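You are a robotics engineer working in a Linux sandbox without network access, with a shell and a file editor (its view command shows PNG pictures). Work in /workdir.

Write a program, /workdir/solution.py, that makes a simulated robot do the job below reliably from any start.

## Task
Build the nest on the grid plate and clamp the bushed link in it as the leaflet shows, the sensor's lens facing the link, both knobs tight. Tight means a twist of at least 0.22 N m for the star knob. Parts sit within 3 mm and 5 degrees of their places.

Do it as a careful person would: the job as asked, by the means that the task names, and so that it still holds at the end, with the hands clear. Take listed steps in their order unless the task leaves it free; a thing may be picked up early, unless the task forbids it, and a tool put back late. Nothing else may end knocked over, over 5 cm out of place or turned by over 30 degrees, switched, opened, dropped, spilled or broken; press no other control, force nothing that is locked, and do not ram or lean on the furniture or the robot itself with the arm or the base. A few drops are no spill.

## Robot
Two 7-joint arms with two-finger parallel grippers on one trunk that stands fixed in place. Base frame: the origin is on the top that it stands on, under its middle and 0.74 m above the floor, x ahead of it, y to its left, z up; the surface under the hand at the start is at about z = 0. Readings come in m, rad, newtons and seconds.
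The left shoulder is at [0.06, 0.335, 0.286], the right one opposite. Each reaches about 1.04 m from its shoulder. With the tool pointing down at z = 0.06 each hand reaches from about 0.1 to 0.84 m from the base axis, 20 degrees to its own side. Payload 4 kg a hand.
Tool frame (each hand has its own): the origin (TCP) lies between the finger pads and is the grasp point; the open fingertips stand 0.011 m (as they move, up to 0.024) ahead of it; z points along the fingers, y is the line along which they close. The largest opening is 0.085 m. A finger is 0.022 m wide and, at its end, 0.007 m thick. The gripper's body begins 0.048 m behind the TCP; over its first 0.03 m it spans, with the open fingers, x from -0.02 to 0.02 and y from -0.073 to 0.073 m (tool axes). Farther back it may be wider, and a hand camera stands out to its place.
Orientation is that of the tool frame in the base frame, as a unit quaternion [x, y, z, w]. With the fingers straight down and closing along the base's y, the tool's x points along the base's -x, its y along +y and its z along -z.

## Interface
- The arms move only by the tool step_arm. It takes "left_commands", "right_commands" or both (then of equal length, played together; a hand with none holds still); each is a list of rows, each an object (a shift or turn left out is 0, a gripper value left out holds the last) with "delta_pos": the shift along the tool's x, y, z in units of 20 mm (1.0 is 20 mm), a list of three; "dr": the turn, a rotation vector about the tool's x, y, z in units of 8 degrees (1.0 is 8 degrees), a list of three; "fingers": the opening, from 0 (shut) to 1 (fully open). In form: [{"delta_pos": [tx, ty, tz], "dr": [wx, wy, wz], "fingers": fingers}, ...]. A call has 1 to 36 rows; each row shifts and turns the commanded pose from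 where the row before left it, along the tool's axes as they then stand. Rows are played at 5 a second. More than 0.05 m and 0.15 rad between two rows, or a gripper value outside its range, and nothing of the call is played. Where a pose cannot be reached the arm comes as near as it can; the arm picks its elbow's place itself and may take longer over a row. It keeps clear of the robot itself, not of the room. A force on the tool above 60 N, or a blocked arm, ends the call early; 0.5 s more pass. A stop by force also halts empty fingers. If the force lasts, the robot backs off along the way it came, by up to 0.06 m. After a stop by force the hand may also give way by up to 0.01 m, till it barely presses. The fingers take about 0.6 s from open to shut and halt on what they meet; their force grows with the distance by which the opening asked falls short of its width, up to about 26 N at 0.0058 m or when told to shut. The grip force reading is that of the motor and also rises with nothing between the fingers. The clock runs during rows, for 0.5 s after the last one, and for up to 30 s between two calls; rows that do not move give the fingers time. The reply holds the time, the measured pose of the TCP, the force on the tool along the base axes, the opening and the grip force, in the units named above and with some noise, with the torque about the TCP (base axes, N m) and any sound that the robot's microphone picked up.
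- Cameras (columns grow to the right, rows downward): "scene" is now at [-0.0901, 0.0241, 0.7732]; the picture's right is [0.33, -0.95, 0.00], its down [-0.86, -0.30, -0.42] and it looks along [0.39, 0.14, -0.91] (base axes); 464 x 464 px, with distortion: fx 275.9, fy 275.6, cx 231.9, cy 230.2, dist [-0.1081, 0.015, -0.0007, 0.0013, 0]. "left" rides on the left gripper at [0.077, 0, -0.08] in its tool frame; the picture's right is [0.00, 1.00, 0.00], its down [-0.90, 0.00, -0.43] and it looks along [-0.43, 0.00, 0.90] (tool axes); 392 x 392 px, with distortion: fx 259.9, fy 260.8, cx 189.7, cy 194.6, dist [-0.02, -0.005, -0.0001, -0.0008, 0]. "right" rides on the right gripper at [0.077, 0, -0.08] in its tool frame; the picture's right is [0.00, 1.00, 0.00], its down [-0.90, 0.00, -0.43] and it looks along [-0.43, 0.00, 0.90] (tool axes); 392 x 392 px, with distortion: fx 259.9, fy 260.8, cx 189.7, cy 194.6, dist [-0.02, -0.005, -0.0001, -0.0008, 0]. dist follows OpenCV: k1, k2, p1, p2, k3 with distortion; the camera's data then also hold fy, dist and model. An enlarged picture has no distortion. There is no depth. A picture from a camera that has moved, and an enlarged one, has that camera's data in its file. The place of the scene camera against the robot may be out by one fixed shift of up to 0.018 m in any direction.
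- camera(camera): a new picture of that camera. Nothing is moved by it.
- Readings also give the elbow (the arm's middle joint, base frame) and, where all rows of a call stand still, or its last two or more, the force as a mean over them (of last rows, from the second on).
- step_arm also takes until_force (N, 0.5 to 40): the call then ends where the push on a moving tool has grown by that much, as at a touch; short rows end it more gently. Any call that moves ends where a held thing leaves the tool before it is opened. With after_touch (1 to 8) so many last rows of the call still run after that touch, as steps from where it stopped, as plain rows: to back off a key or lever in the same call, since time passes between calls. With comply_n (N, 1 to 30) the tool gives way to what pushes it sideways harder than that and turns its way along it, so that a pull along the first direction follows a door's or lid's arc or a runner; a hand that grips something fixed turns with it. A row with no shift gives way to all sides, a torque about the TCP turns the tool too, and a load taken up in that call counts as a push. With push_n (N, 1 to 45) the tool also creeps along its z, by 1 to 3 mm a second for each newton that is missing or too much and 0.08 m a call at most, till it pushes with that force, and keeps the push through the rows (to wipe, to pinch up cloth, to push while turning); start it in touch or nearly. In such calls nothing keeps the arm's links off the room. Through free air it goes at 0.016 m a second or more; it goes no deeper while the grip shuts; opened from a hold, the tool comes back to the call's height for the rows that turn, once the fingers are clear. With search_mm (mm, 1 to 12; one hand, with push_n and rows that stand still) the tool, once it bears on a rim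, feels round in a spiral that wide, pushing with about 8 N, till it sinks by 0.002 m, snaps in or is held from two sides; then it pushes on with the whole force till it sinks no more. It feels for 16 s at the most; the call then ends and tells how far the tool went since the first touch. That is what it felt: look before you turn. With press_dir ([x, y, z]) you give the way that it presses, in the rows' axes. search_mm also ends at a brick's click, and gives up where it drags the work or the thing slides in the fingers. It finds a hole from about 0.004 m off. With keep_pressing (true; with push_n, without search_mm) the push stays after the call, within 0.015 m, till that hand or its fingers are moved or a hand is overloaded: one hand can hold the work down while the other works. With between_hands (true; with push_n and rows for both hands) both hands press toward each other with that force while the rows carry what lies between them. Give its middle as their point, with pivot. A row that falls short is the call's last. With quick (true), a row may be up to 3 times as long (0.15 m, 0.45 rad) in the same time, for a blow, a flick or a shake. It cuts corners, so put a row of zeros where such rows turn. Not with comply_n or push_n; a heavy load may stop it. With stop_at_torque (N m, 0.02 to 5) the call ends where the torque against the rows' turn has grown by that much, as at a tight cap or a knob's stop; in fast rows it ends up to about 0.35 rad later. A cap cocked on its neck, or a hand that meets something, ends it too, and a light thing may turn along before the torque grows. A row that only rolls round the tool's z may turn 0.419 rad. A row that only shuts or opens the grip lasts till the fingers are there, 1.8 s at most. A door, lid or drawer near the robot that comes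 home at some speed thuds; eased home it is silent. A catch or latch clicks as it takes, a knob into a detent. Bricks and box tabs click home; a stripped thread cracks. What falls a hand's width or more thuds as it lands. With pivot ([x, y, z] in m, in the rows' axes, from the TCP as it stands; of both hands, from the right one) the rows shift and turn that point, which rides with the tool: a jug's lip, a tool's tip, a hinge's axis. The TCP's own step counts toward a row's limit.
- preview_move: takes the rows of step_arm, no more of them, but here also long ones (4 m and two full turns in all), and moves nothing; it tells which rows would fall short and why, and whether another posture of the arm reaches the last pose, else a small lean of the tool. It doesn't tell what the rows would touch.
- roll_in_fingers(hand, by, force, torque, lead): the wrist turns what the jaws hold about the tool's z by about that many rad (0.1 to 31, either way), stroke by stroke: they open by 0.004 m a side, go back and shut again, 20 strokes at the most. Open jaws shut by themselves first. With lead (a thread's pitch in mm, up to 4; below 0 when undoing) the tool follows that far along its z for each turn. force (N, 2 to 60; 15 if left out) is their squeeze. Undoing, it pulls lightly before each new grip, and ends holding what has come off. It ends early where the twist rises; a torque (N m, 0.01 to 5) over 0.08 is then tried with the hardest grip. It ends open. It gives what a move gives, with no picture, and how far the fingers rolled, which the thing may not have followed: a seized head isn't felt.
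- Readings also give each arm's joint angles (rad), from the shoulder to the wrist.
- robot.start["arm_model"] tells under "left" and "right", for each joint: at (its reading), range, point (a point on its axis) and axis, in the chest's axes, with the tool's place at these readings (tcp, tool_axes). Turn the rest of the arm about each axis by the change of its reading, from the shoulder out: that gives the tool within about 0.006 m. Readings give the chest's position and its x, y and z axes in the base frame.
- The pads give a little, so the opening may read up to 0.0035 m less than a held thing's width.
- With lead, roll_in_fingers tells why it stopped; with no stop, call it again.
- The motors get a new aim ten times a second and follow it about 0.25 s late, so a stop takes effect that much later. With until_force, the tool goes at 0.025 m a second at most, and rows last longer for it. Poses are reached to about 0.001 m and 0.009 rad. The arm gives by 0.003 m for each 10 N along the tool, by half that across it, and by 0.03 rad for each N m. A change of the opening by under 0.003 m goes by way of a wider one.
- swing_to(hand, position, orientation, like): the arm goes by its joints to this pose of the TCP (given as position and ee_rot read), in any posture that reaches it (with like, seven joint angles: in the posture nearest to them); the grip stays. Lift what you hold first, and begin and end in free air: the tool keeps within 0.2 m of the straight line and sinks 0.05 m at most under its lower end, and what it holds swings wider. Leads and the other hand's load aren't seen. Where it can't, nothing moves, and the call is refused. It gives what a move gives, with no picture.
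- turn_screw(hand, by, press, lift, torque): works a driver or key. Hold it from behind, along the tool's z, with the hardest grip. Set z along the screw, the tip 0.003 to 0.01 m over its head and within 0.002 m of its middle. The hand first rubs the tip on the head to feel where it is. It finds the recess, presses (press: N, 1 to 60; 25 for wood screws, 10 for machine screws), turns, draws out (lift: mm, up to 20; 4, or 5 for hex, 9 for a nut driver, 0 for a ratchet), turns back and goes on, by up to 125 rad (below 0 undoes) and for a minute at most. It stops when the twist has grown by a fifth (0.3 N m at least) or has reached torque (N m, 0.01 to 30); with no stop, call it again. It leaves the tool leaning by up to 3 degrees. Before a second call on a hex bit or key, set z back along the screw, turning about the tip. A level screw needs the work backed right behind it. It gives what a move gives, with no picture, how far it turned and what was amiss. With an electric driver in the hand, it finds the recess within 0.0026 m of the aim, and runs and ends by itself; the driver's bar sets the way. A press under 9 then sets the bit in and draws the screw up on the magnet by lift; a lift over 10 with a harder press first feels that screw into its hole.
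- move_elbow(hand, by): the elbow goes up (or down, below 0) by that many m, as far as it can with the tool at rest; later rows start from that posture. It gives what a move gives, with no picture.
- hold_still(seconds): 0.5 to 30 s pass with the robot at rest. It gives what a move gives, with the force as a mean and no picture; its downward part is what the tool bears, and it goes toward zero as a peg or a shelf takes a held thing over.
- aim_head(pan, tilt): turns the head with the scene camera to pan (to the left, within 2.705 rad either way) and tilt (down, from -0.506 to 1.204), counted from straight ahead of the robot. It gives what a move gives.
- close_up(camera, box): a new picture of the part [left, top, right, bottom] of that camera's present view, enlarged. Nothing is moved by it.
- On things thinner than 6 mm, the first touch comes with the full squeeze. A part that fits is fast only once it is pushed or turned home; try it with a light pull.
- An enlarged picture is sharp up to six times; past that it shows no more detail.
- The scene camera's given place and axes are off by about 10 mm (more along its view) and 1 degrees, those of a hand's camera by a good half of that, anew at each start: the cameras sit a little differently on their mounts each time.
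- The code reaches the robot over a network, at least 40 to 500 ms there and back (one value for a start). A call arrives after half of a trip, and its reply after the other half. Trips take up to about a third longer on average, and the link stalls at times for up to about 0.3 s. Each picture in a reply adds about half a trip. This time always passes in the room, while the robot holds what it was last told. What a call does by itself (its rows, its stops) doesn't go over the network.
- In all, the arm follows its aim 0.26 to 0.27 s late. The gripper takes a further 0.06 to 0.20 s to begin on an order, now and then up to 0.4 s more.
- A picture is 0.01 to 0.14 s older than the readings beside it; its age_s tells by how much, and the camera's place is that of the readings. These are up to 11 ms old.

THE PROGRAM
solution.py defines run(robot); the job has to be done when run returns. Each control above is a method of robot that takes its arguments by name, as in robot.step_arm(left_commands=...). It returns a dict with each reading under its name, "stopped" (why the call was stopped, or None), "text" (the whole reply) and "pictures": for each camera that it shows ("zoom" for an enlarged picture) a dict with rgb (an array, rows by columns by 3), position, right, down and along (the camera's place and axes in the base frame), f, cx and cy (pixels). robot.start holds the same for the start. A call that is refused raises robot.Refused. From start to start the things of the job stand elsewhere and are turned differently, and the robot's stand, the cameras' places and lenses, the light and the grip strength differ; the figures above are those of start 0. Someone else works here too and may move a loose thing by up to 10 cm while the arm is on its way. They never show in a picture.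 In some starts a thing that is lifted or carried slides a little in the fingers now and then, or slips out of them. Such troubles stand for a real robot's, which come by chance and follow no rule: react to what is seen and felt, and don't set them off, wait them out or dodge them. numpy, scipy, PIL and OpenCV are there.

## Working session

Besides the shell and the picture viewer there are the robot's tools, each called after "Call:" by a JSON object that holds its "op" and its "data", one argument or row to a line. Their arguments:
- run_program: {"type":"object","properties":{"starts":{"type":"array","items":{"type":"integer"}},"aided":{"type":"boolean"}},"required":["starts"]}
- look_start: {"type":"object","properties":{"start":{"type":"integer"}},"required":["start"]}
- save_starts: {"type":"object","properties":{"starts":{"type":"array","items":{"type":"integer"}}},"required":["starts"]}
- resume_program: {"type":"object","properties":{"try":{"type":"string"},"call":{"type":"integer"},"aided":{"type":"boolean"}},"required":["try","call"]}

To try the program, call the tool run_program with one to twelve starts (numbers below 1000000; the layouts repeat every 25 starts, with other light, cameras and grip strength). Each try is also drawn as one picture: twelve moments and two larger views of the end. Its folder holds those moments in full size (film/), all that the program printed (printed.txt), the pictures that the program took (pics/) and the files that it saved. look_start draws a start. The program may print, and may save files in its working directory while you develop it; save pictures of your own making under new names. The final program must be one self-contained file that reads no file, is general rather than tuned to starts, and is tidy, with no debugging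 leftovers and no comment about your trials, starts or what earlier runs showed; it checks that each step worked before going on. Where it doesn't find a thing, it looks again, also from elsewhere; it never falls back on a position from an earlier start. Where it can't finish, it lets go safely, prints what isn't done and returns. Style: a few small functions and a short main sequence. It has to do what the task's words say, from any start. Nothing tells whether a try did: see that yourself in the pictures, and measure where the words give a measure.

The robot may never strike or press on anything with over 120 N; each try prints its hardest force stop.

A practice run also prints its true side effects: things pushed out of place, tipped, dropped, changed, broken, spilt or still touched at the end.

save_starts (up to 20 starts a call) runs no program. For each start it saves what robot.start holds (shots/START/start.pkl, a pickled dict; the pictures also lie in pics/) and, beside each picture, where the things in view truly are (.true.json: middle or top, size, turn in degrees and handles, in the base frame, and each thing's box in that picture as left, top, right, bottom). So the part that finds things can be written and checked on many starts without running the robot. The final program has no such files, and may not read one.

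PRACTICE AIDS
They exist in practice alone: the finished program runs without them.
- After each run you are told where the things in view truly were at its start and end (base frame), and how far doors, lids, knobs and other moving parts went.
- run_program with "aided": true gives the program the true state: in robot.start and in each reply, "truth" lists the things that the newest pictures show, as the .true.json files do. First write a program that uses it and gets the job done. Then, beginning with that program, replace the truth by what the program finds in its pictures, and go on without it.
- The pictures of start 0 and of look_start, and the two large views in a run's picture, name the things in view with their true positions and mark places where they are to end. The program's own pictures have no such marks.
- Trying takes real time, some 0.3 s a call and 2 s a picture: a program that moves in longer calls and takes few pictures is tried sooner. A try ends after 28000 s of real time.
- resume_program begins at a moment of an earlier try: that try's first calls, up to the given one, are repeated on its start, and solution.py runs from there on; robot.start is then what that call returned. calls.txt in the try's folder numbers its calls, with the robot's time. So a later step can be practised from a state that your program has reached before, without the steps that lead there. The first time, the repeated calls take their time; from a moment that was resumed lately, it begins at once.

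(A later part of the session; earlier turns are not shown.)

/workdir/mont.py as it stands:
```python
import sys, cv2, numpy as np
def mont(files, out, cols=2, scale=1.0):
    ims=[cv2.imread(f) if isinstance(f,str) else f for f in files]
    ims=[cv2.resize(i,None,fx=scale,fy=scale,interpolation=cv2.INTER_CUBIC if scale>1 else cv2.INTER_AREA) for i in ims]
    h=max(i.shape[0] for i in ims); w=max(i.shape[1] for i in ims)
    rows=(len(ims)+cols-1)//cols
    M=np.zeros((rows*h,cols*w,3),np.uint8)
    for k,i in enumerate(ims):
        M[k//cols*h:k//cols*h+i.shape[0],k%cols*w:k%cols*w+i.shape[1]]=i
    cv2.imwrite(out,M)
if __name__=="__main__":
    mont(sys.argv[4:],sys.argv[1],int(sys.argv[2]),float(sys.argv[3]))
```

```bash
cd /workdir && cat src/60_find.py src/65_search.py
```

```text
# ---------------------------------------------------------------- recognising the loose things

WORK_AREA = np.array([[-0.38, -0.64], [0.39, 0.64]])       # in the plate's frame
SURE, LIKELY, FAINT = 0.6, 0.47, 0.36       # shares of an outline that a picture bears out

Reading = namedtuple("Reading", "share thing")


def ground(cell, points):
    """The height of what lies under each point: the bench, the plate, the board or the stand."""
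    heights = np.zeros(len(points))
    for thing in cell.obstacles():
        if thing.kind in ("plate", "board", "stand"):
            x, y, _ = local(thing.pose, points).T
            for x0, x1, y0, y1, _, top in thing.shape.boxes:
                over = (x > x0) & (x < x1) & (y > y0) & (y < y1)
                heights[over] = np.maximum(heights[over], thing.pose[2, 3] + top)
            if thing.kind == "stand":
                heights[np.hypot(np.abs(x) - 30 * MM, y) < 7.5 * MM] = 8 * MM
    return heights


def resting(kind, attitude):
    """The pose in which a thing so turned rests on the origin."""
    pose = attitude @ shift(z=-SHAPES[kind].middle[2])
    return shift(z=-place(pose, np.vstack([SHAPES[kind].edges[:, :3], [0, 0, 0]]))[:, 2].min()) @ pose


def bench_points(cell, step):
    """A grid of points on the ground all over the work area."""
    x, y = np.meshgrid(*[np.arange(low, high, step) for low, high in WORK_AREA.T], indexing="ij")
    points = place(cell.plate.pose, np.stack([x, y, 0 * x], -1))
    points[..., 2] = ground(cell, points.reshape(-1, 3)).reshape(x.shape)
    return points


def seeds(cell, view, kind):
    """Points on the ground behind which the view shows an unexplained patch of the kind's paint."""
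    step, tint, size = 3 * MM, KINDS[kind].tint, np.sort(SHAPES[kind].size)
    points = bench_points(cell, step)
    pixels = view.project(points)
    paint = sample(view.tints[tint], pixels) * view.inside(pixels)
    if kind == "pad":
        paint += 0.5 * sample(view.tints["pale"], pixels) * (ndimage.maximum_filter(paint, 5) > 0.5)
    painted = paint > 0.1
    spots = points[painted] + 3 * MM * UP
    view.things = cell.obstacles()
    open_ = view.sees(spots, 2.5 * MM)
    for thing, holes, radius in [(cell.plate, GRID, 12)] + [(board, BOARD_HOLES, 9) for board in cell.of_kind("board")]:
        spans = np.linalg.norm(local(thing.pose, spots)[:, None, :2] - np.array(holes) * MM, axis=-1)
        open_ &= (spans.min(1) > radius * MM) | (tint in ("yellow", "orange"))
    paint[painted] *= open_ & ((tint != "blue") | (spots[:, 2] < 4 * MM))
    blur = np.clip(0.3 * np.sqrt(size[1] * size[2]), 6 * MM, 0.02)
    paint = ndimage.gaussian_filter(paint, blur / step)
    peaks = (paint == ndimage.maximum_filter(paint, int(3 * blur / step))) & (paint > (0.6 if kind == "board" else 0.2))
    found = points[peaks][np.argsort(-paint[peaks])[:3 if size[2] > 0.2 else 6]]
    for stand in cell.of_kind("stand") if kind == "washer" else ():
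        bosses = place(stand.pose, np.array([(-30, 0, 14.5), (30, 0, 14.5)]) * MM)
        found = np.vstack([bosses[view.sees(bosses)], found])
    return found


def attitudes(kind, upright):
    """The ways a thing may be turned: upright, or any way that it can come to rest."""
    period, length = KINDS[kind].period, SHAPES[kind].size.max()
    step = np.clip(np.degrees(0.014 / length), 4, 15)
    level_ones = [turn("z", yaw) for yaw in np.arange(0, period or 1, step)]
    if upright:
        return level_ones
    if kind == "link":
        leans = [turn("y", a) @ turn("x", b) for a in (-14, 0, 14) for b in (-30, 0, 30, 165)]
    elif kind == "strap":
        leans = [turn("x", a) @ turn("y", b) for a in (0, 12, 25, 40) for b in (0, 45, 90, 135)]
    else:
        leans = [turn("y", a) @ turn("z", b) for a in range(18, 91 if kind == "washer" else 181, 18)
                 for b in {"sensor": (0, 30, 60), "knob": (0, 30)}.get(kind, [0])]
    return level_ones + [turn("z", yaw) @ pose for pose in leans for yaw in np.arange(0, 360, 1.2 * step)]


def in_sight(view, thing):
    """The share of a thing's outline that the view shows."""
    return view.sees(place(thing.pose, thing.shape.outline(local(thing.pose, view.eye))[:, :3])).mean()


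def filled(views, thing):
    """Whether enough of the thing's picture has its paint."""
    core, tint = place(thing.pose, thing.shape.core), KINDS[thing.kind].tint
    values = np.concatenate([sample(view.tints[tint], view.project(core))[view.sees(core)] for view in views])
    return values.sum() / (len(values) + 1) > (0.12 if tint in ("pale", "black") else 0.33)


def stands_out(view, thing):
    """Whether the thing's paint ends at its outline."""
    mask = np.zeros(view.rgb.shape[:2], np.uint8)
    pixels = view.project(place(thing.pose, thing.shape.edges[:, :3]))
    cv2.fillConvexPoly(mask, cv2.convexHull(pixels.round().astype(np.int32)), 1)
    away = cv2.distanceTransform(1 - mask, cv2.DIST_L2, 3) / view.scale(thing.middle)
    rim = view.tints[KINDS[thing.kind].tint][(away > 2 * MM) & (away < 7 * MM)]
    return rim.sum() < 0.25 * (len(rim) + 1)


def lens_turn(views, pose):
    """The quarter turn of a sensor's pose that puts its dark marks where the views show no yellow."""
    def darkness(quarter):
        turned = pose @ turn("z", quarter)
        points, normals = place(turned, SENSOR_MARKS[:, :3]), SENSOR_MARKS[:, 3:] @ turned[:3, :3].T
        values = np.concatenate([sample(view.tints["yellow"], view.project(points))[
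            view.sees(points) & (np.sum(unit(view.eye - points) * normals, 1) > 0.2)] for view in views])
        return (0.5 - values).sum() / (len(values) + 3) + 0.1 * (quarter == 0)

    return max((0, 90, 180, 270), key=darkness)


def refit(cell, thing, views, spread=4 * MM, reaches=COARSE):
    """Fits a thing to the views, from its present pose. Returns a reading of it as a new thing."""
    for view in views:
        view.things = [other for other in cell.obstacles() if other is not thing]
    swing = spread / thing.shape.radius
    spin = swing * bool(KINDS[thing.kind].period)
    spreads = level(spread, spin) if thing.upright else [spread] * 3 + [swing, swing, spin]
    pose, share = fit(thing.shape, thing.pose, views, spreads, reaches, axes=thing.pose)
    if thing.kind == "sensor" and (quarter := lens_turn(views, pose)):
        pose, share = fit(thing.shape, pose @ turn("z", quarter), views, spreads, FINE, axes=pose)
    seen = Thing(thing.kind, squared(thing.kind, pose), thing.upright)
    seen.sharpness = views[0].scale(seen.middle)
    return Reading(share, seen)


def embedded(cell, thing):
    """Whether the thing would be partly inside something else."""
    core = np.c_[place(thing.pose, thing.shape.core), np.zeros(len(thing.shape.core))]
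    near = [other for other in cell.obstacles() if np.linalg.norm(other.middle - thing.middle) < other.shape.radius + thing.shape.radius]
    return np.mean(clearance(core[:, None], near).min(1) < -MM) > 0.1


def guesses(cell, views, kind, seed, upright):
    """The likeliest poses for a thing on the first view's line of sight to the seed."""
    shape, tint = SHAPES[kind], KINDS[kind].tint
    sight = (views[0].eye - seed) / (views[0].eye - seed)[2]
    on_sight = lambda height: seed + sight * (height - seed[2])
    step = np.clip(0.05 * shape.size.max(), 2.5 * MM, 7 * MM)
    slides = lattice(max(0.016, (0.35 if upright else 0.45) * shape.size.max()), step)
    floors = [0.0] + [height for height in (3 * MM, 8 * MM, 14 * MM, 22 * MM, PLATE_TOP) if tint != "blue" and np.any(
        np.abs(ground(cell, on_sight(height + shape.middle[2]) + 0.7 * slides) - height) < MM)]
    if not upright and len(views) > 1:
        floors, slides = [max(seed[2] - 0.04, 0)], lattice(slides.max(), step, 0.04)
    elif not upright:
        floors = [floor for floor in floors if floor in (0, 22 * MM, PLATE_TOP)]
    around = np.vstack([on_sight(height) + 1.5 * slides[::7] * (1, 1, 0) for height in (0.005, 0.06)])
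    for view in views:
        view.things = [thing for thing in cell.obstacles() if thing.hides(around, view.eye, -4 * MM).any()]
    best, rests = [], [resting(kind, attitude) for attitude in attitudes(kind, upright)]
    for floor in floors:
        poses = [shift(*on_sight(floor + place(pose, shape.middle)[2])[:2], floor) @ pose for pose in rests]
        if slides[:, 2].any():
            poses = [shift(*seed[:2], floor) @ pose for pose in rests]
        found = [pose for merit, pose in scan(shape, poses, views, slides, step, tint)[:60] if merit > 0.35]
        best += found[:3] if upright else [pose for pose in found if not embedded(cell, Thing(kind, pose))][:6 * len(views)]
    return best + [pose @ turn("z", 180) for pose in best[:1] if kind == "link"]


def recognise(cell, views, kind, seed, upright):
    """The best reading of a patch in the first view as a thing of this kind, or None."""
    reaches = COARSE if upright and SHAPES[kind].radius < 0.05 else WIDE
    readings = [refit(cell, Thing(kind, pose, upright), views, 5 * MM, reaches)
                for pose in guesses(cell, views, kind, seed, upright)]
    return max((reading for reading in readings if plausible(cell, views, reading.thing)),
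               key=lambda reading: reading.share, default=None)


def grounded(cell, thing):
    return abs(ground(cell, thing.pose[None, :3, 3])[0] - thing.pose[2, 3]) < 1.5 * MM


def plausible(cell, views, thing):
    """Whether the thing shows well enough, has its paint, has ground and is not inside something else."""
    if thing.upright and not grounded(cell, thing):
        return False
    shown = max(in_sight(view, thing) for view in views)
    return (shown > (0.4 if thing.kind == "board" else 0.55) and not embedded(cell, thing)
            and filled(views, thing) and (thing.kind != "stand" or stands_out(views[0], thing)))


# ---------------------------------------------------------------- keeping track of the loose things

def close_up(camera, thing):
    return camera.look(thing.middle, thing.shape.radius + 0.012)


def confirm(cell, camera, view):
    """Checks the loose things that a view shows: updates their poses, forgets those that are gone."""
    for part in [part for part in cell.parts if not part.placed]:
        view.things = [thing for thing in cell.obstacles() if thing is not part]
        if part.upright and KINDS[part.kind].tint != "blue" and not grounded(cell, part):
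            cell.lose(part)
            continue
        if view.scale(part.middle) < 500 or in_sight(view, part) < (0.35 if part.kind == "board" else 0.7):
            continue
        share, seen = refit(cell, part, [view], 2 * MM if part.upright else 0.5 * MM)
        doubtful = share < SURE or apart(seen.pose, part.pose) > 3 * MM or not filled([view], seen)
        if doubtful and part.shape.radius < 0.1:
            share, seen = refit(cell, part, [close_up(camera, part)], 3 * MM if part.upright else 0.5 * MM)
        if share < FAINT:
            note(f"The {part.kind} is no longer where it was.")
            cell.lose(part)
        elif part.upright and share > SURE and (doubtful or seen.sharpness > part.sharpness):
            part.pose, part.sharpness = seen.pose, seen.sharpness


def study(cell, camera, view):
    """Checks the known things against a view, then looks in it for missing ones that stand upright."""
    confirm(cell, camera, view)
    for kinds in (["board"], ["stand"], ["link", "strap"], ["bush", "knob", "sensor", "pin", "pad", "washer", "post"]):
        readings = [recognise(cell, [view], kind, seed, True)
                    for kind in kinds if kind in cell.missing() for seed in seeds(cell, view, kind)]
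        for share, thing in sorted(filter(None, readings), key=lambda reading: -reading.share):
            view.things = cell.obstacles()
            if share > LIKELY and thing.kind in cell.missing() and plausible(cell, [view], thing):
                if thing.shape.radius < 0.1:
                    share, thing = refit(cell, thing, [close_up(camera, thing)], 2 * MM, COARSE[1:])
                if share > (LIKELY if thing.kind == "stand" else SURE):
                    cell.parts.append(thing)


def vantage(cell, target, distance, unlike=None):
    """Brings a hand's camera to where it sees round the target, from another side than unlike."""
    spots = target + distance * np.array([(0, 0, 0.05), (0.1, 0, 0.05), (-0.1, 0, 0.05), (0, 0.1, 0.05), (0, -0.1, 0.05)])
    others = [thing for thing in cell.obstacles() if np.linalg.norm(thing.middle - target) > 0.01]
    effort = lambda arm: abs(np.linalg.norm(target - arm.linkage.points[0]) - 0.4) + 0.2 * arm.parked
    for arm in sorted(cell.arms, key=effort):
        poses, choices = viewpoints(arm, target, range(-180, 180, 20), (-15, 0, 15, 30), (distance, distance + 0.06))
        eyes = (poses @ CAMERA)[:, :3, 3]
        hidden = np.mean([np.any([thing.hides(eyes, spot) for thing in others], 0) for spot in spots], 0)
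        costs = 10 * hidden + (choices[:, 1] / 20) ** 2 + 15 * (choices[:, 2] - distance)
        if unlike is not None:
            costs += 10 * ramp(unit(eyes - target) @ unit(unlike - target), 0.6, 1)
        if take_viewpoint(arm, poses, costs):
            return arm
    return None


def two_views(cell, target, reach):
    """Close views of a place from two sides, as far as the arms can get there."""
    views = []
    for _ in range(2):
        arm = vantage(cell, target, 0.16 + reach, views[0].eye if views else None)
        if arm:
            views.append(arm.look(target, reach))
    return views


def inspect(cell, guess):
    """Looks closely at what may be a thing in any attitude, and notes it if it is."""
    if guess.kind not in cell.missing() or embedded(cell, guess):
        return
    views = two_views(cell, guess.middle, guess.shape.radius + 0.025)
    if len(views) < 2:
        return
    readings = [refit(cell, guess, views, 5 * MM, WIDE)] * (not guess.upright)
    for kind in sorted(cell.missing(), key=lambda kind: kind != guess.kind):
        if KINDS[kind].tint == KINDS[guess.kind].tint:
            readings += [recognise(cell, views, kind, guess.middle, upright) for upright in {True, guess.upright}]
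    readings = [reading for reading in readings if reading and plausible(cell, views, reading.thing)]
    best = max(readings, key=lambda reading: reading.share + 0.04 * reading.thing.upright, default=None)
    if best and best.share > LIKELY:
        cell.parts.append(best.thing)


def suspects(cell, camera, views):
    """Readings of the views' unexplained patches as missing things in any attitude, the best first."""
    readings = []
    for kind in sorted(cell.missing(), key=lambda kind: len(attitudes(kind, False))):
        patches, tried = [(view, seed) for view in views for seed in seeds(cell, view, kind)[:4]], []
        for view, seed in patches:
            explained = any(share > SURE and thing.hides(seed[None], view.eye, -5 * MM)[0] for share, thing in readings)
            if explained or sum(np.linalg.norm(seed - other) < 0.02 for other in tried) > 1:
                continue
            tried.append(seed)
            reading = recognise(cell, [view], kind, seed, KINDS[kind].tint == "blue")
            if reading and reading.share > LIKELY:
                readings.append(refit(cell, reading.thing, [close_up(camera, reading.thing)], 3 * MM))
    return sorted(readings, key=lambda reading: -reading.share)


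def trail_views(cell, trails):
    """Views of the places where things got lost."""
    for trail in trails:
        arm = vantage(cell, trail * (1, 1, 0) + 0.02 * UP, 0.3)
        if arm:
            yield arm, [arm.look()]


def bench_views(cell, distance, overview, most):
    """Views that cover the bench: an overview in tiles, then the hands' views of what it leaves out."""
    points = bench_points(cell, 0.03).reshape(-1, 3) + 0.015 * UP
    spans = np.linalg.norm(points[:, None] - points, axis=-1)
    unseen = np.exp(-np.sum((local(cell.plate.pose, points)[:, :2] / (0.4, 0.7)) ** 2, 1))
    for count in range(most):
        if overview and count == 0:
            for arm in cell.arms:
                arm.park()
            camera, views = cell, [cell.look(place(cell.plate.pose, np.array([x, y, -0.02])), 0.22)
                                   for y in (0.42, 0.15, -0.15, -0.42) for x in (0.17, -0.15)]
        else:
            unseen *= clearance(np.c_[points, 0 * unseen][:, None], cell.obstacles()).min(1) > 0.01
            gains = np.exp(-(spans / (0.35 * distance)) ** 2) @ unseen
            if gains.max() < 1:
                return
            unseen[spans[gains.argmax()] < 0.2 * distance] = 0
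            camera = vantage(cell, points[gains.argmax()], distance)
            views = [camera.look()] if camera else []
        yield camera, views
        for view in views:
            view.things = cell.fixtures + cell.room
            unseen[view.sees(points, 0.01) & view.sees(points + 0.03 * UP, 0.01)] = 0


def search(cell):
    """Looks for the missing things: where they got lost, all over the bench, then from closer."""
    trails, cell.trails = cell.trails, []
    for sweep in (trail_views(cell, trails), bench_views(cell, 0.34, True, 9), bench_views(cell, 0.26, False, 22)):
        doubts = []
        for camera, views in sweep if cell.missing() else ():
            for view in views:
                study(cell, camera, view)
            readings = suspects(cell, camera, views)
            doubts += [reading for reading in readings if FAINT < reading.share < SURE]
            for reading in readings:
                if reading.share >= SURE:
                    inspect(cell, reading.thing)
            if not cell.missing():
                break
        for reading in sorted(doubts, key=lambda reading: -reading.share)[:4]:
            inspect(cell, reading.thing)
    cell.trails = []
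```

```bash
cd /workdir && cat src/70_plan.py src/80_steps.py src/90_main.py
```

```text
# ---------------------------------------------------------------- planning grips

ROUND = range(0, 360, 15)


def across(width, height, bites, yaws=(0,), cost=0.0, along=0):
    """Grips on a level line through a part (mm). Bites tell how far the tips reach past the line."""
    return [(turn("z", yaw) @ shift(along * MM, 0, height * MM), width * MM, bite * MM, cost + 1.2 * rank)
            for yaw in yaws for rank, bite in enumerate(bites)]


GRIPS = {
    "pad": across(23.8, 27, (9, 6, 3)) + across(23.8, 19, (4,), cost=3),
    "pin": across(23.8, 27, (9, 6, 3)) + across(23.8, 19, (4,), cost=3),
    "post": across(19.8, 42, (11, 6, 3)) + across(19.8, 30, (6, 3), cost=1.5),
    "sensor": across(21.6, 48, (11, 7, 4), (90, 270)) + across(21.6, 30, (6, 3), (90, 270), 2)
              + across(19.8, 48, (9, 4), (0, 180), 3) + across(19.8, 28, (6, 3), (0, 180), 4),
    "link": across(48, 27, (8, 5), (90, 270)) + across(48, 27, (8,), (45, 135, 225, 315), 1),
    "bush": across(35.8, 31, (4, 2)) + across(28.2, 12, (6,), cost=4),
    "strap": across(24, 7, (4.5, 3), (90,)) + across(24, 7, (4.5,), (90,), 3, 25) + across(24, 7, (4.5,), (90,), 3, -25),
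    "washer": across(26, 4, (2.8, 2)),
    "knob": across(33.4, 15, (6, 3)) + across(33.4, 19, (2,), cost=2),
}
# The turns about its own axis that make no difference to gripping or seating a part.
SPINS = {kind: [0] if kind in ("sensor", "link") else [0, 180] if kind == "strap" else ROUND for kind in GRIPS}

Hold = namedtuple("Hold", "cost pose width opening")       # pose: the tool's in the part's frame
Goals = namedtuple("Goals", "poses costs seats")           # seats: how many of the first are the seat
Plan = namedtuple("Plan", "cost part arm hold goals")


@cache
def swept_balls(width, opening):
    """The gripper's bulk as it comes to a part and shuts on it."""
    return gripper_balls(opening) + (0, 0, tip_ahead(width) - tip_ahead(opening), 0)


def off_itself(kind, options):
    """Those of the holds, all of one width and opening, that keep the open fingers off the part."""
    balls = carried(swept_balls(options[0].width, options[0].opening), np.array([hold.pose for hold in options]))
    least = min(1.5 * MM, 0.3 * (options[0].opening - options[0].width))
    return [hold for hold, gap in zip(options, clearance(balls, [Thing(kind, np.eye(4))])) if gap > least]


@cache
def holds(kind):
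    """The proper ways to hold a part, best first."""
    found, tilts = [], [(tilt, DOWN @ turn("y", tilt)) for tilt in range(-180, 180, 10)]
    for line, width, bite, cost in GRIPS[kind]:
        for play, play_cost in ((10 * MM, 0), (5 * MM, 1.5)):
            found += off_itself(kind, [Hold(cost + play_cost + 1.5 * bool(aside) + abs(tilt) / 100,
                                            line @ turned @ shift(aside, 0, bite - tip_ahead(width)), width, width + play)
                                       for tilt, turned in tilts for aside in (0, 5 * MM, -5 * MM)])
    return sorted(found, key=lambda hold: hold.cost)


def makeshift_holds(part, chance):
    """Pinches from above, tried at random, for a part that lies where no proper hold has room."""
    skin, found = part.shape.scatter(20000, 0, 0.5 * MM), []
    for _ in range(9000):
        tips = nudge([0, 0, 0, *chance.normal(0, 0.25, 2), 0]) @ turn("z", chance.uniform(0, 360)) @ DOWN
        tips[:3, 3] = part.middle + chance.normal(0, 0.2 * part.shape.radius, 3)
        tips = inverse(part.pose) @ tips
        points = local(tips, skin)
        points = points[(np.abs(points[:, 0]) < 11 * MM) & (points[:, 2] < 0)]
        firm = points[(np.abs(points[:, 0]) < 9 * MM) & (points[:, 2] < -2 * MM), 1]
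        if len(firm) < 30 or np.ptp(points[:, 1]) > min(np.ptp(firm) + 1.5 * MM, 0.07):
            continue
        low, high = points[:, 1].min(), points[:, 1].max()
        skew = points[points[:, 1] < low + 2 * MM].mean(0) - points[points[:, 1] > high - 2 * MM].mean(0)
        width, play = round(high - low, 3), chance.choice([3, 5, 8]) * MM
        cost = (4 + 9 * MM / play + (np.hypot(*skew[::2]) / (0.2 * width)) ** 2 + (8 * MM / points[:, 2].min()) ** 2
                + (local(tips, part.shape.middle)[0] / 0.02) ** 2)
        if cost < 20:
            found += off_itself(part.kind, [Hold(cost, tips @ shift(0, (low + high) / 2, -tip_ahead(width)), width, width + play)])
    return sorted(found, key=lambda hold: hold.cost)


def crowding(gaps, far=0.02):
    """The cost of passing close to things; without end where a gap is too small."""
    cost = lambda gap: (3 * MM / np.clip(gap, 1e-4, far)) ** 1.5
    return np.sum(np.where(gaps > 0.7 * MM, cost(gaps) - cost(far), np.inf), -1)


def hand_costs(cell, part, hold, tools, limits):
    """The costs of coming to the tool poses from above, as far as the gripper alone goes."""
    things, balls = [thing for thing in cell.obstacles() if thing is not part], swept_balls(hold.width, hold.opening)
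    slants = np.degrees(np.arccos(np.clip(-tools[:, 2, 2], -1, 1)))
    costs = np.where(slants < 72, (slants / 35) ** 2 + (tools[:, 2, 1] / 0.3) ** 2, np.inf)
    gaps = np.full((len(tools), len(things)), 0.02)
    for height in (0, 0.012, 0.03):
        good = np.flatnonzero(costs + crowding(gaps) < limits)
        if not len(good):
            break
        gaps[good] = np.minimum(gaps[good], clearance(carried(balls, shift(z=height) @ tools[good]), things, 0.02))
    return costs + crowding(gaps)


def arm_costs(arm, part, hold, tools, costs, limit):
    """Adds what the arm's posture costs, for the cheaper ones of the tool poses."""
    costs = costs + failure_costs(arm, tools)
    good = np.flatnonzero(costs < limit)
    good, result = good[np.argsort(costs[good])[:48]], np.full(len(tools), np.inf)
    if len(good):
        joints, reached = arm.linkage.solve(tools[good])
        easy = reached & (costs[good] + strain(joints) < limit)
        good, joints = good[easy], joints[easy]
    if len(good):
        above, reached = arm.linkage.solve(shift(z=HOVER) @ tools[good], joints)
        balls = swept_balls(hold.width, hold.opening)
        gaps = arm.gaps(np.vstack([joints, above]), balls[balls[:, 3] > 24 * MM], part)
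        extra = (crowding(gaps / 4, 0.01).reshape(2, -1).max(0) + np.maximum(strain(joints), strain(above))
                 + 0.1 * np.abs(joints - arm.joints).max(1))
        result[good] = np.where(reached, costs[good] + extra, np.inf)
    return result


def best_goal(arm, part, hold, goals, limit):
    """The cost and the index of the best goal for a part that is held so."""
    extras = goals.costs.copy()
    if part.kind == "knob" and (np.hypot(*place(hold.pose, 0.015 * UP)[:2]) > 2 * MM or lean(hold.pose) < 177):
        extras[:goals.seats] = np.inf       # the wrist can only turn a knob that lies on its axis
    tools = goals.poses @ hold.pose
    costs = arm_costs(arm, part, hold, tools, extras + hand_costs(arm.cell, part, hold, tools, limit - extras), limit)
    return costs.min(), costs.argmin()


def plan_transfer(cell, part, options, goals, limit):
    """The best of the holds with which the part can be taken and brought to one of the goals, or None."""
    spins, best = np.array([turn("z", spin) for spin in SPINS[part.kind]]), None
    for hold in options:
        spare = limit - hold.cost - goals.costs.min() - 0.5
        if spare < 0:
            break
        tools = part.pose @ spins @ hold.pose
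        hand = hand_costs(cell, part, hold, tools, spare)
        for arm in cell.arms if hand.min() < spare else ():
            starts = hold.cost + 0.3 * arm.parked + arm_costs(arm, part, hold, tools, hand, spare)
            if starts.min() + goals.costs.min() < limit:
                cost = starts.min() + best_goal(arm, part, hold, goals, limit - starts.min())[0]
                if cost < limit:
                    limit, best = cost, Plan(cost, part, arm, hold._replace(pose=spins[starts.argmin()] @ hold.pose), goals)
    return best


def free_spots(cell, part):
    """A few open places on the bench, handy for the arms and not far from the part."""
    points = bench_points(cell, 0.025).reshape(-1, 3)
    x, y, _ = local(cell.plate.pose, points).T
    things = [thing for thing in cell.obstacles()[1:] if thing is not part]
    gaps = clearance(np.c_[points + 0.02 * UP, 0 * x][:, None], things, 0.25).min(1) - part.shape.radius
    reaches = [np.linalg.norm(points[:, :2] - arm.linkage.points[0, :2], axis=1) for arm in cell.arms]
    costs = (np.linalg.norm(points - part.middle, axis=1) + 2 * np.min(np.abs(np.array(reaches) - 0.42), 0)
             + 10 * np.maximum(0.08 - gaps, 0))
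    costs[(gaps < 0.012) | (points[:, 2] > 0) | (x < -0.28) | (x > 0.3) | (np.abs(y) > 0.5)] = np.inf
    spots = []
    while len(spots) < 5 and np.isfinite(costs.min()):
        spots.append(points[costs.argmin()])
        costs[np.linalg.norm(points - spots[-1], axis=1) < 0.12] = np.inf
    return spots


def righting_costs(cell, poses):
    """How hard it is for the arms to take a part that lies so from above its top end."""
    ways = np.array([turn("z", np.degrees(np.arctan2(pose[1, 2], pose[0, 2]))) @ turn("y", 45) @ DOWN for pose in poses])
    ways[:, :3, 3] = poses[:, :3, 3]
    costs = []
    for arm in cell.arms:
        for flip in (0, 180):
            joints, reached = arm.linkage.solve(ways @ turn("z", flip))
            balls = gripper_balls(0.03)
            costs.append(np.where(reached, strain(joints), 15)
                         + crowding(arm.gaps(joints, balls[balls[:, 3] > 24 * MM], arm.load) / 4, 0.01))
    return np.minimum(np.min(costs, 0), 15)


def goals_for(cell, part, seat, detour_cost):
    """Where a part may be brought: to its seat, or else onto the bench, upright or lying handily."""
    seats = [seat @ turn("z", spin) for spin in (SPINS[part.kind] if seat is not None else ())]
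    spots = [shift(*spot) for spot in free_spots(cell, part)]
    laid = lambda attitude: [spot @ resting(part.kind, turn("z", yaw) @ attitude) for spot in spots for yaw in ROUND]
    ranks = 0.5 * np.repeat(np.arange(len(spots)), len(ROUND))
    poses, costs = seats + laid(np.eye(4)), np.r_[np.zeros(len(seats)), detour_cost + ranks]
    if lean(part.pose) > 20 and spots:
        attitudes = [shift(*-part.pose[:3, 3]) @ part.pose]
        if lean(part.pose) > 120:
            attitudes = [turn("y", 90) @ turn("z", spin) for spin in range(0, 360, 90)]
        for attitude in attitudes:
            poses += laid(attitude)
            costs = np.r_[costs, 2 * detour_cost + ranks + righting_costs(cell, np.array(poses[-len(ranks):]))]
    return Goals(np.array(poses), costs, len(seats))


def next_plan(cell, kind, seat, attempt):
    """What to take next so as to fill the seat: a part for it, or one that is in the way."""
    loose = sorted((part for part in cell.parts if part.kind in GRIPS and not part.placed), key=lambda part: not part.upright)
    wanted = ([part for part in loose if np.abs(local(cell.plate.pose, part.middle)[:2] / (0.105, 0.13)).max() < 1]
              or [part for part in loose if part.kind == kind])
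    near = [part for part in loose if part not in wanted
            and any(np.linalg.norm(part.middle - other.middle) < part.shape.radius + 0.08 for other in wanted)]
    best = None
    for parts, proper, limit in ((wanted, True, 50), (wanted, False, 70), (near, True, 40)):
        for part in parts:
            goals = goals_for(cell, part, seat if part.kind == kind and proper else None, 12 + 4 * attempt)
            options = holds(part.kind) if proper else makeshift_holds(part, cell.chance)
            if len(goals.poses):
                best = plan_transfer(cell, part, options, goals, best.cost if best else limit + 10 * attempt) or best
        if best:
            return best
    raise Trouble(f"no way to take a {kind} was found")


# ---------------------------------------------------------------- taking a part

def sight(cell, arm, part):
    """Checks from above that the part is still there, and where exactly."""
    study(cell, arm, arm.look())
    if part in cell.parts:
        share, seen = refit(cell, part, [close_up(arm, part)], 3 * MM if part.upright else MM)
        if share > LIKELY:
            part.pose = seen.pose
            return
        cell.lose(part)
    raise Trouble(f"the {part.kind} is not where it was")


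def take(cell, plan):
    """Grips the part and lifts it."""
    _, part, arm, hold, _ = plan
    arm.other.park()
    if abs(arm.opening - hold.opening) > 1.5 * MM:
        arm.set_fingers(hold.opening)
    arm.travel(shift(z=HOVER) @ part.pose @ hold.pose)
    sight(cell, arm, part)
    goal = part.pose @ hold.pose
    if arm.off(shift(z=HOVER) @ goal) > 0.02 or np.isinf(hand_costs(cell, part, hold, goal[None], np.inf)[0]):
        raise Trouble(f"the {part.kind} needs another grip")
    arm.glide(shift(z=0.03) @ goal, 0.01)
    arm.glide(goal, 5 * MM, until_force=5)
    if arm.off(goal) < 3 * MM:
        arm.set_fingers(0)
    if not 0.5 * hold.width < arm.opening < hold.width + 2.5 * MM:
        arm.failures.append(goal)
        cell.lose(part)
        arm.withdraw(hold.opening)
        raise Trouble(f"the fingers did not close on the {part.kind}")
    # The jaws centre and square the part; the other errors of the tool's pose stay in the grip.
    errors = twist_of(inverse(arm.pose) @ goal) * (1, 0, 1, 0, 1, part.kind == "link")
    arm.load, arm.hold, arm.grip = part, hold._replace(width=arm.opening), nudge(errors) @ inverse(hold.pose)
    arm.glide(shift(z=HOVER) @ goal, 0.01)


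def grip_guesses(arm, view):
    """Poses that the held part may have slid or rolled into, the likeliest first."""
    kind, middle = arm.load.kind, place(arm.grip, arm.load.shape.middle)
    lines = {tuple(line[:3, :3].round(3).ravel()): line[:3, :3] for line, *_ in GRIPS[kind]}
    attitudes = [arm.grip[:3, :3]] + [(line @ DOWN[:3, :3]).T for line in lines.values()]
    poses = []
    for attitude in attitudes:
        for tilt in range(0, 360, 6):
            pose = turn("y", tilt)
            pose[:3, :3] = pose[:3, :3] @ attitude
            poses.append(view.tool @ shift(*middle) @ pose @ shift(*-arm.load.shape.middle))
    slides = lattice(0.016, 2 * MM)[:, (0, 2, 1)] @ view.tool[:3, :3].T
    return [pose for _, pose in scan(arm.load.shape, poses, [view], slides, 2 * MM, KINDS[kind].tint)[:8]]


def see_grip(arm):
    """Looks at the held part and corrects the grip if it has shifted. Returns whether it had."""
    part = arm.load
    view = arm.look(place(arm.pose @ arm.grip, part.shape.middle), part.shape.radius + 0.02)
    expected = view.tool @ arm.grip
    spreads = [4 * MM, MM, 4 * MM, 0.02, 0.15, {"link": 0.08, "knob": 0.3}.get(part.kind, 0.02)]
    pose, share = fit(part.shape, expected, [view], spreads, COARSE, view.tool)
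    if share < SURE:
        pose, share = max([(pose, share + 0.08)] + [fit(part.shape, guess, [view], spreads, COARSE, view.tool)
                                                    for guess in grip_guesses(arm, view)], key=lambda pair: pair[1])
    if share < LIKELY:
        raise Trouble(f"the {part.kind} does not show well in the fingers")
    points = part.shape.edges[:, :3] * (1 if KINDS[part.kind].period >= 180 else UP)
    moves = np.linalg.norm(view.project(place(pose, points)) - view.project(place(expected, points)), axis=1)
    if moves.max() / view.scale(pose[:3, 3]) < 1.5 * MM:
        return False
    arm.grip = inverse(view.tool) @ pose
    return True


# ---------------------------------------------------------------- putting it down

def bring(arm, goals):
    """Carries the held part to just above its best goal. Returns that goal and whether it is the seat."""
    part = arm.load
    for _ in range(3):
        cost, index = best_goal(arm, part, arm.hold._replace(pose=inverse(arm.grip)), goals, goals.costs.max() + 50)
        if np.isinf(cost):
            break
        target, seating = goals.poses[index], index < goals.seats
        arm.travel(shift(z=ENTRY[part.kind] * seating + 0.025) @ target @ inverse(arm.grip))
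        if not seating or not see_grip(arm):
            return target, seating
    raise Trouble(f"the {part.kind} cannot be put down as it is held")


def let_go(arm):
    part, arm.load = arm.load, None
    part.pose = arm.pose @ arm.grip
    arm.withdraw(arm.hold.opening)
    return part


def set_down(cell, arm, target):
    """Lowers the held part until it stands on something, and leaves it there."""
    goal = target @ inverse(arm.grip)
    arm.glide(shift(z=-0.012) @ goal, 4 * MM, until_force=3)
    part = let_go(arm)
    part.upright = lean(target) < 3 and abs(part.pose[2, 3]) < 3 * MM
    if part.upright:
        part.pose = shift(*part.pose[:2, 3]) @ turn("z", heading(part.pose))
    else:
        cell.lose(part)
        inspect(cell, part)


def press_home(arm, target):
    """Lowers the held part into its seat, feeling for the way in where it catches."""
    part = arm.load
    depth = THREAD if part.kind == "knob" else 0.0
    height = lambda: (arm.pose @ arm.grip)[2, 3] - target[2, 3] - depth
    for _ in range(3):
        goal = target @ inverse(arm.grip)
        arm.glide(shift(z=ENTRY[part.kind] + 4 * MM) @ goal, 0.01)
        arm.glide(shift(z=-1.5 * MM) @ goal, 2 * MM, until_force=6)
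        for _ in range(2):
            if height() > 1.5 * MM:
                arm.play([], rests=3, push_n=9, search_mm=3, press_dir=(-arm.pose[2, :3]).tolist())
        if height() <= 1.5 * MM:
            return
        arm.glide(shift(z=ENTRY[part.kind] + 0.015 - height() - depth) @ arm.aim, 5 * MM)
        see_grip(arm)
    arm.failures.append(goal)
    raise Trouble(f"the {part.kind} would not go home")


def tighten(arm, target):
    """Spins the held knob down its stud until the twist rises to the torque."""
    knob, arm.load = arm.load, None
    for _ in range(8):
        stopped = arm.command("roll_in_fingers", by=20, force=20, torque=KNOB_TORQUE, lead=THREAD_PITCH)
        knob.pose = target @ shift(z=(arm.pose @ arm.grip)[2, 3] - target[2, 3])
        tight = "torque asked" in str(stopped)
        if tight or apart(knob.pose, target) > ENTRY["knob"] or knob.pose[2, 3] < target[2, 3] - 3 * MM:
            break
    arm.withdraw(arm.opening)
    return tight


def misfit(cell, part, seat, views):
    """What the views show to be wrong with a part in its seat; None if nothing is."""
    part.pose, part.upright = seat, False
    share, seen = refit(cell, part, views, 2 * MM)
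    period = KINDS[part.kind].period
    yaw = (heading(inverse(seat) @ seen.pose) + period / 2) % period - period / 2 if period >= 180 else 0
    if share < FAINT:
        return "is not in its seat"
    if np.linalg.norm(seen.middle - part.middle) > 2.3 * MM or lean(seen.pose) > 4 or abs(yaw) > 3.5:
        part.pose = seen.pose
        return "sits askew"
    return None


def seat_part(cell, arm, target):
    """Puts the held part into its seat and looks whether it sits there."""
    part = arm.load
    press_home(arm, target)
    tight = tighten(arm, target) if part.kind == "knob" else let_go(arm)
    fault = misfit(cell, part, target, [close_up(arm, Thing(part.kind, target))])
    if fault and (views := two_views(cell, part.middle, part.shape.radius + 0.015)):
        fault = misfit(cell, part, target, views)
    if fault == "is not in its seat":
        cell.lose(part)
    if fault or not tight:
        raise Trouble(f"the {part.kind} {fault or 'is not tight'}")
    part.placed = True


def unload(cell, arm):
    """Frees a hand of its part: on an open spot if it gets there, else straight down."""
    try:
        target = bring(arm, goals_for(cell, arm.load, None, 0))[0]
    except Trouble as trouble:
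        note(f"Setting the part down where the hand is: {trouble}")
        target = shift(z=-arm.pose[2, 3]) @ arm.pose @ arm.grip
    if arm.load is not None:
        set_down(cell, arm, target)


def install(cell, kind, seat):
    """Fills one seat, whatever regrips and searches that takes."""
    for attempt in range(12):
        try:
            for arm in cell.arms:
                if arm.load is not None:
                    unload(cell, arm)
            if cell.trails or all(part.placed for part in cell.of_kind(kind)):
                search(cell)
            plan = next_plan(cell, kind, seat, attempt)
            take(cell, plan)
            see_grip(plan.arm)
            target, seating = bring(plan.arm, plan.goals)
            if seating:
                return seat_part(cell, plan.arm, target)
            set_down(cell, plan.arm, target)
        except Trouble as trouble:
            note(f"Another go at the {kind}: {trouble}")
    raise Trouble(f"the {kind} could not be put in its place")


def stand_down(cell):
    """Empties the hands and takes them clear of the work."""
    for arm in cell.arms:
        try:
            if arm.load is not None:
                unload(cell, arm)
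            arm.park()
        except Trouble as trouble:
            note(f"While standing down: {trouble}")


def run(robot):
    cell, steps = Cell(robot), list(SEATS)
    try:
        get_bearings(cell)
        search(cell)
        while steps:
            kind, pose = steps[0]
            install(cell, kind, cell.plate.pose @ pose)
            note(f"A {kind} is in its place.")
            steps.pop(0)
        note("The nest is built and both knobs are tight.")
    except Trouble as trouble:
        note(f"Stopping, as {trouble}. Not in place: {', '.join(kind for kind, _ in steps)}.")
    stand_down(cell)
```

```bash
cd /workdir && cat dev/rec.py dev/x6.py dev/lw.py dev/load.py dev/t15.py; ls runs; ls runs/010_start0
```

```text
# ---- dev only
import pickle as _pk, time as _tm
np.set_printoptions(suppress=True,linewidth=200,precision=3)
LOG=[]; TRUTH={}
def _keep(cam,v,cell):
    v.cam=cam
    LOG.append(dict(cam=cam,tag=TAG[0],pic=LASTPIC[0],given=v.given.copy(),pose=v.pose.copy(),tool=getattr(v,'tool',None),t=cell.readings['t'],
        rd={k:x for k,x in cell.readings.items() if k not in('pictures','arm_model','text')},
        things=[(t.kind,t.pose.copy(),t.placed,t.upright) for t in cell.obstacles()],white=v.white,
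        grips={a.side:(a.load.kind,a.grip.copy()) for a in cell.arms if a.load is not None}))
    return v
TAG=['']; LASTPIC=[None]
_pic=Cell.picture
def _p(self,*a,**k):
    LASTPIC[0]=_pic(self,*a,**k); return LASTPIC[0]
Cell.picture=_p
_al=Arm.look
Arm.look=lambda self,*a,**k:_keep(self.side,_al(self,*a,**k),self.cell)
_cl=Cell.look
Cell.look=lambda self,*a,**k:_keep('scene',_cl(self,*a,**k),self)
_tr=Arm.travel
def _travel(self,goal,joints=None,*a,**k):
    t=self.cell.readings['t']; _tr(self,goal,joints,*a,**k)
    dbg('  travel',self.side,goal[:3,3],'off %.1f'%(self.off(goal)*1000),'dt %.1f'%(self.cell.readings['t']-t),'' if joints is None else 'dq %.2f'%np.abs(joints-self.reading('joint angles')).max())
Arm.travel=_travel
DBG=open('debug.txt','w'); T0=_tm.time(); CELL=[None]
def dbg(*a): print('%5.0f %5.0f %3d'%(_tm.time()-T0,CELL[0].readings['t'] if CELL[0] else 0,len(LOG)),*a,file=DBG,flush=True)
_ci=Cell.__init__
def _init(self,robot): _ci(self,robot); CELL[0]=self
Cell.__init__=_init
def note(text):
    dbg('NOTE',text)
    if 'in its place.' not in text: print('%.0f'%CELL[0].readings['t'],text[:150])
def brief(x):
    if isinstance(x,Thing): return '%s%s l%.0f h%.0f'%(x.kind,np.round(x.middle*1000,1),lean(x.pose),heading(x.pose))
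    if isinstance(x,Reading): return '%.2f %s'%(x.share,brief(x.thing))
    if type(x).__name__=='Goals': return ''
    if isinstance(x,(list,tuple)) and type(x).__name__!='Plan': return '['+', '.join(map(brief,x))+']'
    if isinstance(x,Arm): return x.side
    if isinstance(x,(str,bool,np.bool_,int,type(None))): return str(x)
    if isinstance(x,float): return '%.4g'%x
    if type(x).__name__=='Plan': return 'plan %s %s cost %.1f hold %.1f slant %.0f w%.0f open %.0f'%(brief(x.part),x.arm.side,x.cost,x.hold.cost,180-lean(x.part.pose@x.hold.pose),x.hold.width*1000,x.hold.opening*1000)
    return ''
def traced(name,enter=True):
    f=globals()[name]
    def g(*a,**k):
        old=TAG[0]
        if enter: TAG[0]=name; dbg('>',name,*[brief(x) for x in a])
        try: r=f(*a,**k)
        finally: TAG[0]=old
        if r is not None: dbg('<',name,brief(r))
        return r
    globals()[name]=g
def save(cell,**k):
    _pk.dump(dict(log=LOG,mounts={a.side:a.mount for a in cell.arms},scene=cell.mount,plate=cell.plate.pose,start=cell.robot.start,final=[(t.kind,t.pose,t.placed,t.upright) for t in cell.obstacles()],**k),open('log.pkl','wb'))
for n in ('calibrate','calibrate_scene','inspect','suspects','search','next_plan','take','see_grip','bring','set_down','press_home','tighten','misfit','unload','sight'): traced(n)
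_st=study
def study(cell,camera,view):
    old=list(cell.parts); _st(cell,camera,view); dbg('study',view.cam,brief([p for p in cell.parts if p not in old]),cell.missing())
_in=inspect
def inspect(cell,g):
    old=list(cell.parts); _in(cell,g); dbg('  inspected',brief([p for p in cell.parts if p not in old]))
_rf=refit
def refit(cell,thing,views,*a,**k):
    r=_rf(cell,thing,views,*a,**k)
    if TAG[0] in('misfit','sight') and views[0].scale(thing.middle)>2500: dbg('    refit',brief(r),'d',np.round((r.thing.middle-thing.middle)*1000,1),'dh %.1f'%(heading(r.thing.pose)-heading(thing.pose)))
    return r
_fit=fit
def fit(shape,pose,views,*a,**k):
    r=_fit(shape,pose,views,*a,**k)
    if TAG[0]=='see_grip':
        T=inverse(views[0].tool); dbg('    inhand %.2f'%r[1],np.round((place(T@r[0],shape.middle)-place(T@pose,shape.middle))*1000,1),np.round(np.degrees(twist_of(T@r[0]@inverse(T@pose))[3:]),1))
    return r
_call=Cell.call; NC=[0]
def call(self,name,**a):
    NC[0]+=1
    r=_call(self,name,**a)
    if name not in('camera','close_up') and (TAG[0] in('take','set_down','press_home','tighten') or r['stopped']):
        s='left' if 'left_commands' in a else a.get('hand','right')
        dbg('      #%d'%NC[0],name,{k:v for k,v in a.items() if 'commands' not in k and k not in('hand','press_dir')},np.round(np.array(r[s+'_position'])*1000,1),'F',r[s+'_force'],'open %.1f'%(r[s+'_opening']*1000),str(r['stopped'])[:170])
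    return r
Cell.call=call
_run=run
def run(robot):
    try: _run(robot)
    finally:
        save(CELL[0]); print('t',CELL[0].readings['t'],'real %.0f'%(_tm.time()-T0),'calls',NC[0])
class R0: pass
def load_run(run):
    d=pickle.load(open(f'/workdir/runs/{run}/log.pkl','rb')); out=[]
    r=R0(); r.start=d['start']; cell=Cell(r); cell.plate=Thing('plate',d['plate']); d['cell']=cell
    cell.room=[cell.plate if k=='plate' else Thing(k,p) for k,p,*_ in d['final'][5:] if k not in KINDS]
    cell.mount=d['scene']
    for a in cell.arms: a.mount=d['mounts'][a.side]
    d['T']=[Thing(k,p,u) for k,p,pl,u in d['final'] if k in KINDS]
    for i,e in enumerate(d['log']):
        v=View(e['pic']); v.e=e; v.i=i; v.tag=e['tag']; v.cam=e['cam']; v.zoom=not np.any(v.dist); cell.readings.update(e['rd'])
        v.given=e['given']; v.pose=e['pose']; v.white=e['white']
        if e['cam']=='scene': v.limbs=np.vstack([a.limbs() for a in cell.arms])
        else:
            a=cell.arms[e['cam']=='right']; v.tool=e['tool']
            v.hand=[fingers(v.tool,a.opening)]; v.limbs=np.vstack([a.linkage.limb_balls(a.joints[None])[0,:12],a.other.limbs()])
        out.append(v)
    return d,out
def wide(V): return [v for v in V if v.tag in('search','vantage') and (not v.zoom or v.cam=='scene' and v.focal[0]<1300)]
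def crop(v,thing,items=None,size=300,span=None):
    span=span or thing.shape.radius*1.5+.01; k=size/(2*span*v.scale(thing.middle)); u=v.project(thing.middle)
    M=np.array([[k,0,size/2-k*u[0]],[0,k,size/2-k*u[1]]]); im=cv2.warpAffine(v.rgb[...,::-1].astype(np.uint8),M,(size,size),flags=cv2.INTER_CUBIC)
    for t in ([thing] if items is None else items):
        for p in seen_outline(v,t.shape,t.pose)[1]: cv2.circle(im,tuple(np.round(M@np.r_[p,1]).astype(int)),1,(255,0,255),-1)
    return im
def label(im,t):
    cv2.putText(im,t,(2,14),cv2.FONT_HERSHEY_SIMPLEX,.45,(0,0,0),3); cv2.putText(im,t,(2,14),cv2.FONT_HERSHEY_SIMPLEX,.45,(255,255,255),1); return im
def state(run,i=None,t=None):
    d=pickle.load(open(f'/workdir/runs/{run}/log.pkl','rb'))
    r=R0(); r.start=d['start']; cell=Cell(r)
    if i is None: i=max(k for k,e in enumerate(d['log']) if e['t']<=t)
    e=d['log'][i]; cell.readings.update(e['rd']); th=[]
    for k,p,pl,u in e['things'][5:]:
        x=Thing(k,p,u); x.placed=pl; th.append(x)
    cell.room=[x for x in th if x.kind not in KINDS]; cell.plate=cell.room[0]; cell.parts=[x for x in th if x.kind in KINDS]
    cell.mount=d['scene']
    for a in cell.arms:
        a.mount=d['mounts'][a.side]; a.rest=a.joints; a.aim=a.pose
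        if a.side in e['grips']:
            k,a.grip=e['grips'][a.side]; a.load=min(cell.of_kind(k),key=lambda p:(p.placed,apart(p.pose,a.pose)))
    return cell,d,i
import glob,pickle,sys,json,time
sys.path.insert(0,'/workdir')
from mont import mont
for f in sorted(glob.glob('/workdir/src/[0-8]*.py')): exec(compile(open(f).read(),f,'exec'))
np.set_printoptions(suppress=True,linewidth=170,precision=3)
class Fake:
    def __init__(s,n): s.start=pickle.load(open(f'/workdir/shots/{n}/start.pkl','rb'))
def draw(v,items,k=2,im=None):
    if im is None: im=cv2.resize(v.rgb[...,::-1].astype(np.uint8),None,fx=k,fy=k,interpolation=cv2.INTER_CUBIC)
    for shape,pose in items:
        _,px,_=seen_outline(v,shape,pose)
        for u in px: cv2.circle(im,tuple(np.round((u+.5)*k-.5).astype(int)),1 if k>1.5 else 0,(255,0,255),-1)
    return im
exec(open('/workdir/dev/load.py').read()); exec(open('/workdir/dev/lw.py').read())
def rep(arm,j):
    t0=time.time(); s=find_way(arm,j); print('  %.1fs'%(time.time()-t0),None if s is None else len(s))
    if s:
        for a,b in zip(s,s[1:]):
            G=arm.gaps(np.linspace(a,b,60)); print('    ',b,arm.linkage.chain(b[None])[0][0][:3,3],'gap %.0f'%(G[:,1:].min()*1000))
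for run,t,side,goal in (('010_start1',204,1,[0.258,0.145,0.103]),('010_start6',802,1,[.344,.3,.118])):
    cell,d,i=state(run,t=t); arm=cell.arms[side]; print(run)
    g=arm.pose.copy(); g[:3,3]=goal
    rep(arm,arm.linkage.solve(g)[0][0])
for t,side in ((521,0),(545,0),(864,1)):
    cell,d,i=state('010_start13',t=t+.6); arm=cell.arms[side]; print(t,d['log'][i]['tag'],arm.joints,arm.other.joints)
    g=shift(z=.047)@cell.plate.pose@SEATS[8][1]@inverse(arm.grip)
    for k in range(2): rep(arm,arm.linkage.solve(g)[0][0])
    side=np.sign(arm.other.linkage.points[0,1]); o=arm.other
    P=np.array([[o.linkage.axes[0, 2] * side * np.radians(azimuth), 0.1, 0, 2.05, 0, 1.0, 0] for azimuth in (80, 100, 60, 120, 40, 20, 0, -20, -40, -55, -70)]); print(o.gaps(P).min(1),o.linkage.chain(P)[0][-2,:3,3])
002_start1
003_start0
004_start0
005_start0
006_start13
006_start7
006_start8
007_start0
007_start2
008_start0
009_start10
009_start13
009_start15
009_start17
009_start6
009_start7
009_start8
010_start0
010_start1
010_start13
010_start2
010_start3
010_start6
010_start7
010_start8
011_start0
calls.txt
debug.txt
film
film.png
log.pkl
pics
printed.txt
solution.py
```

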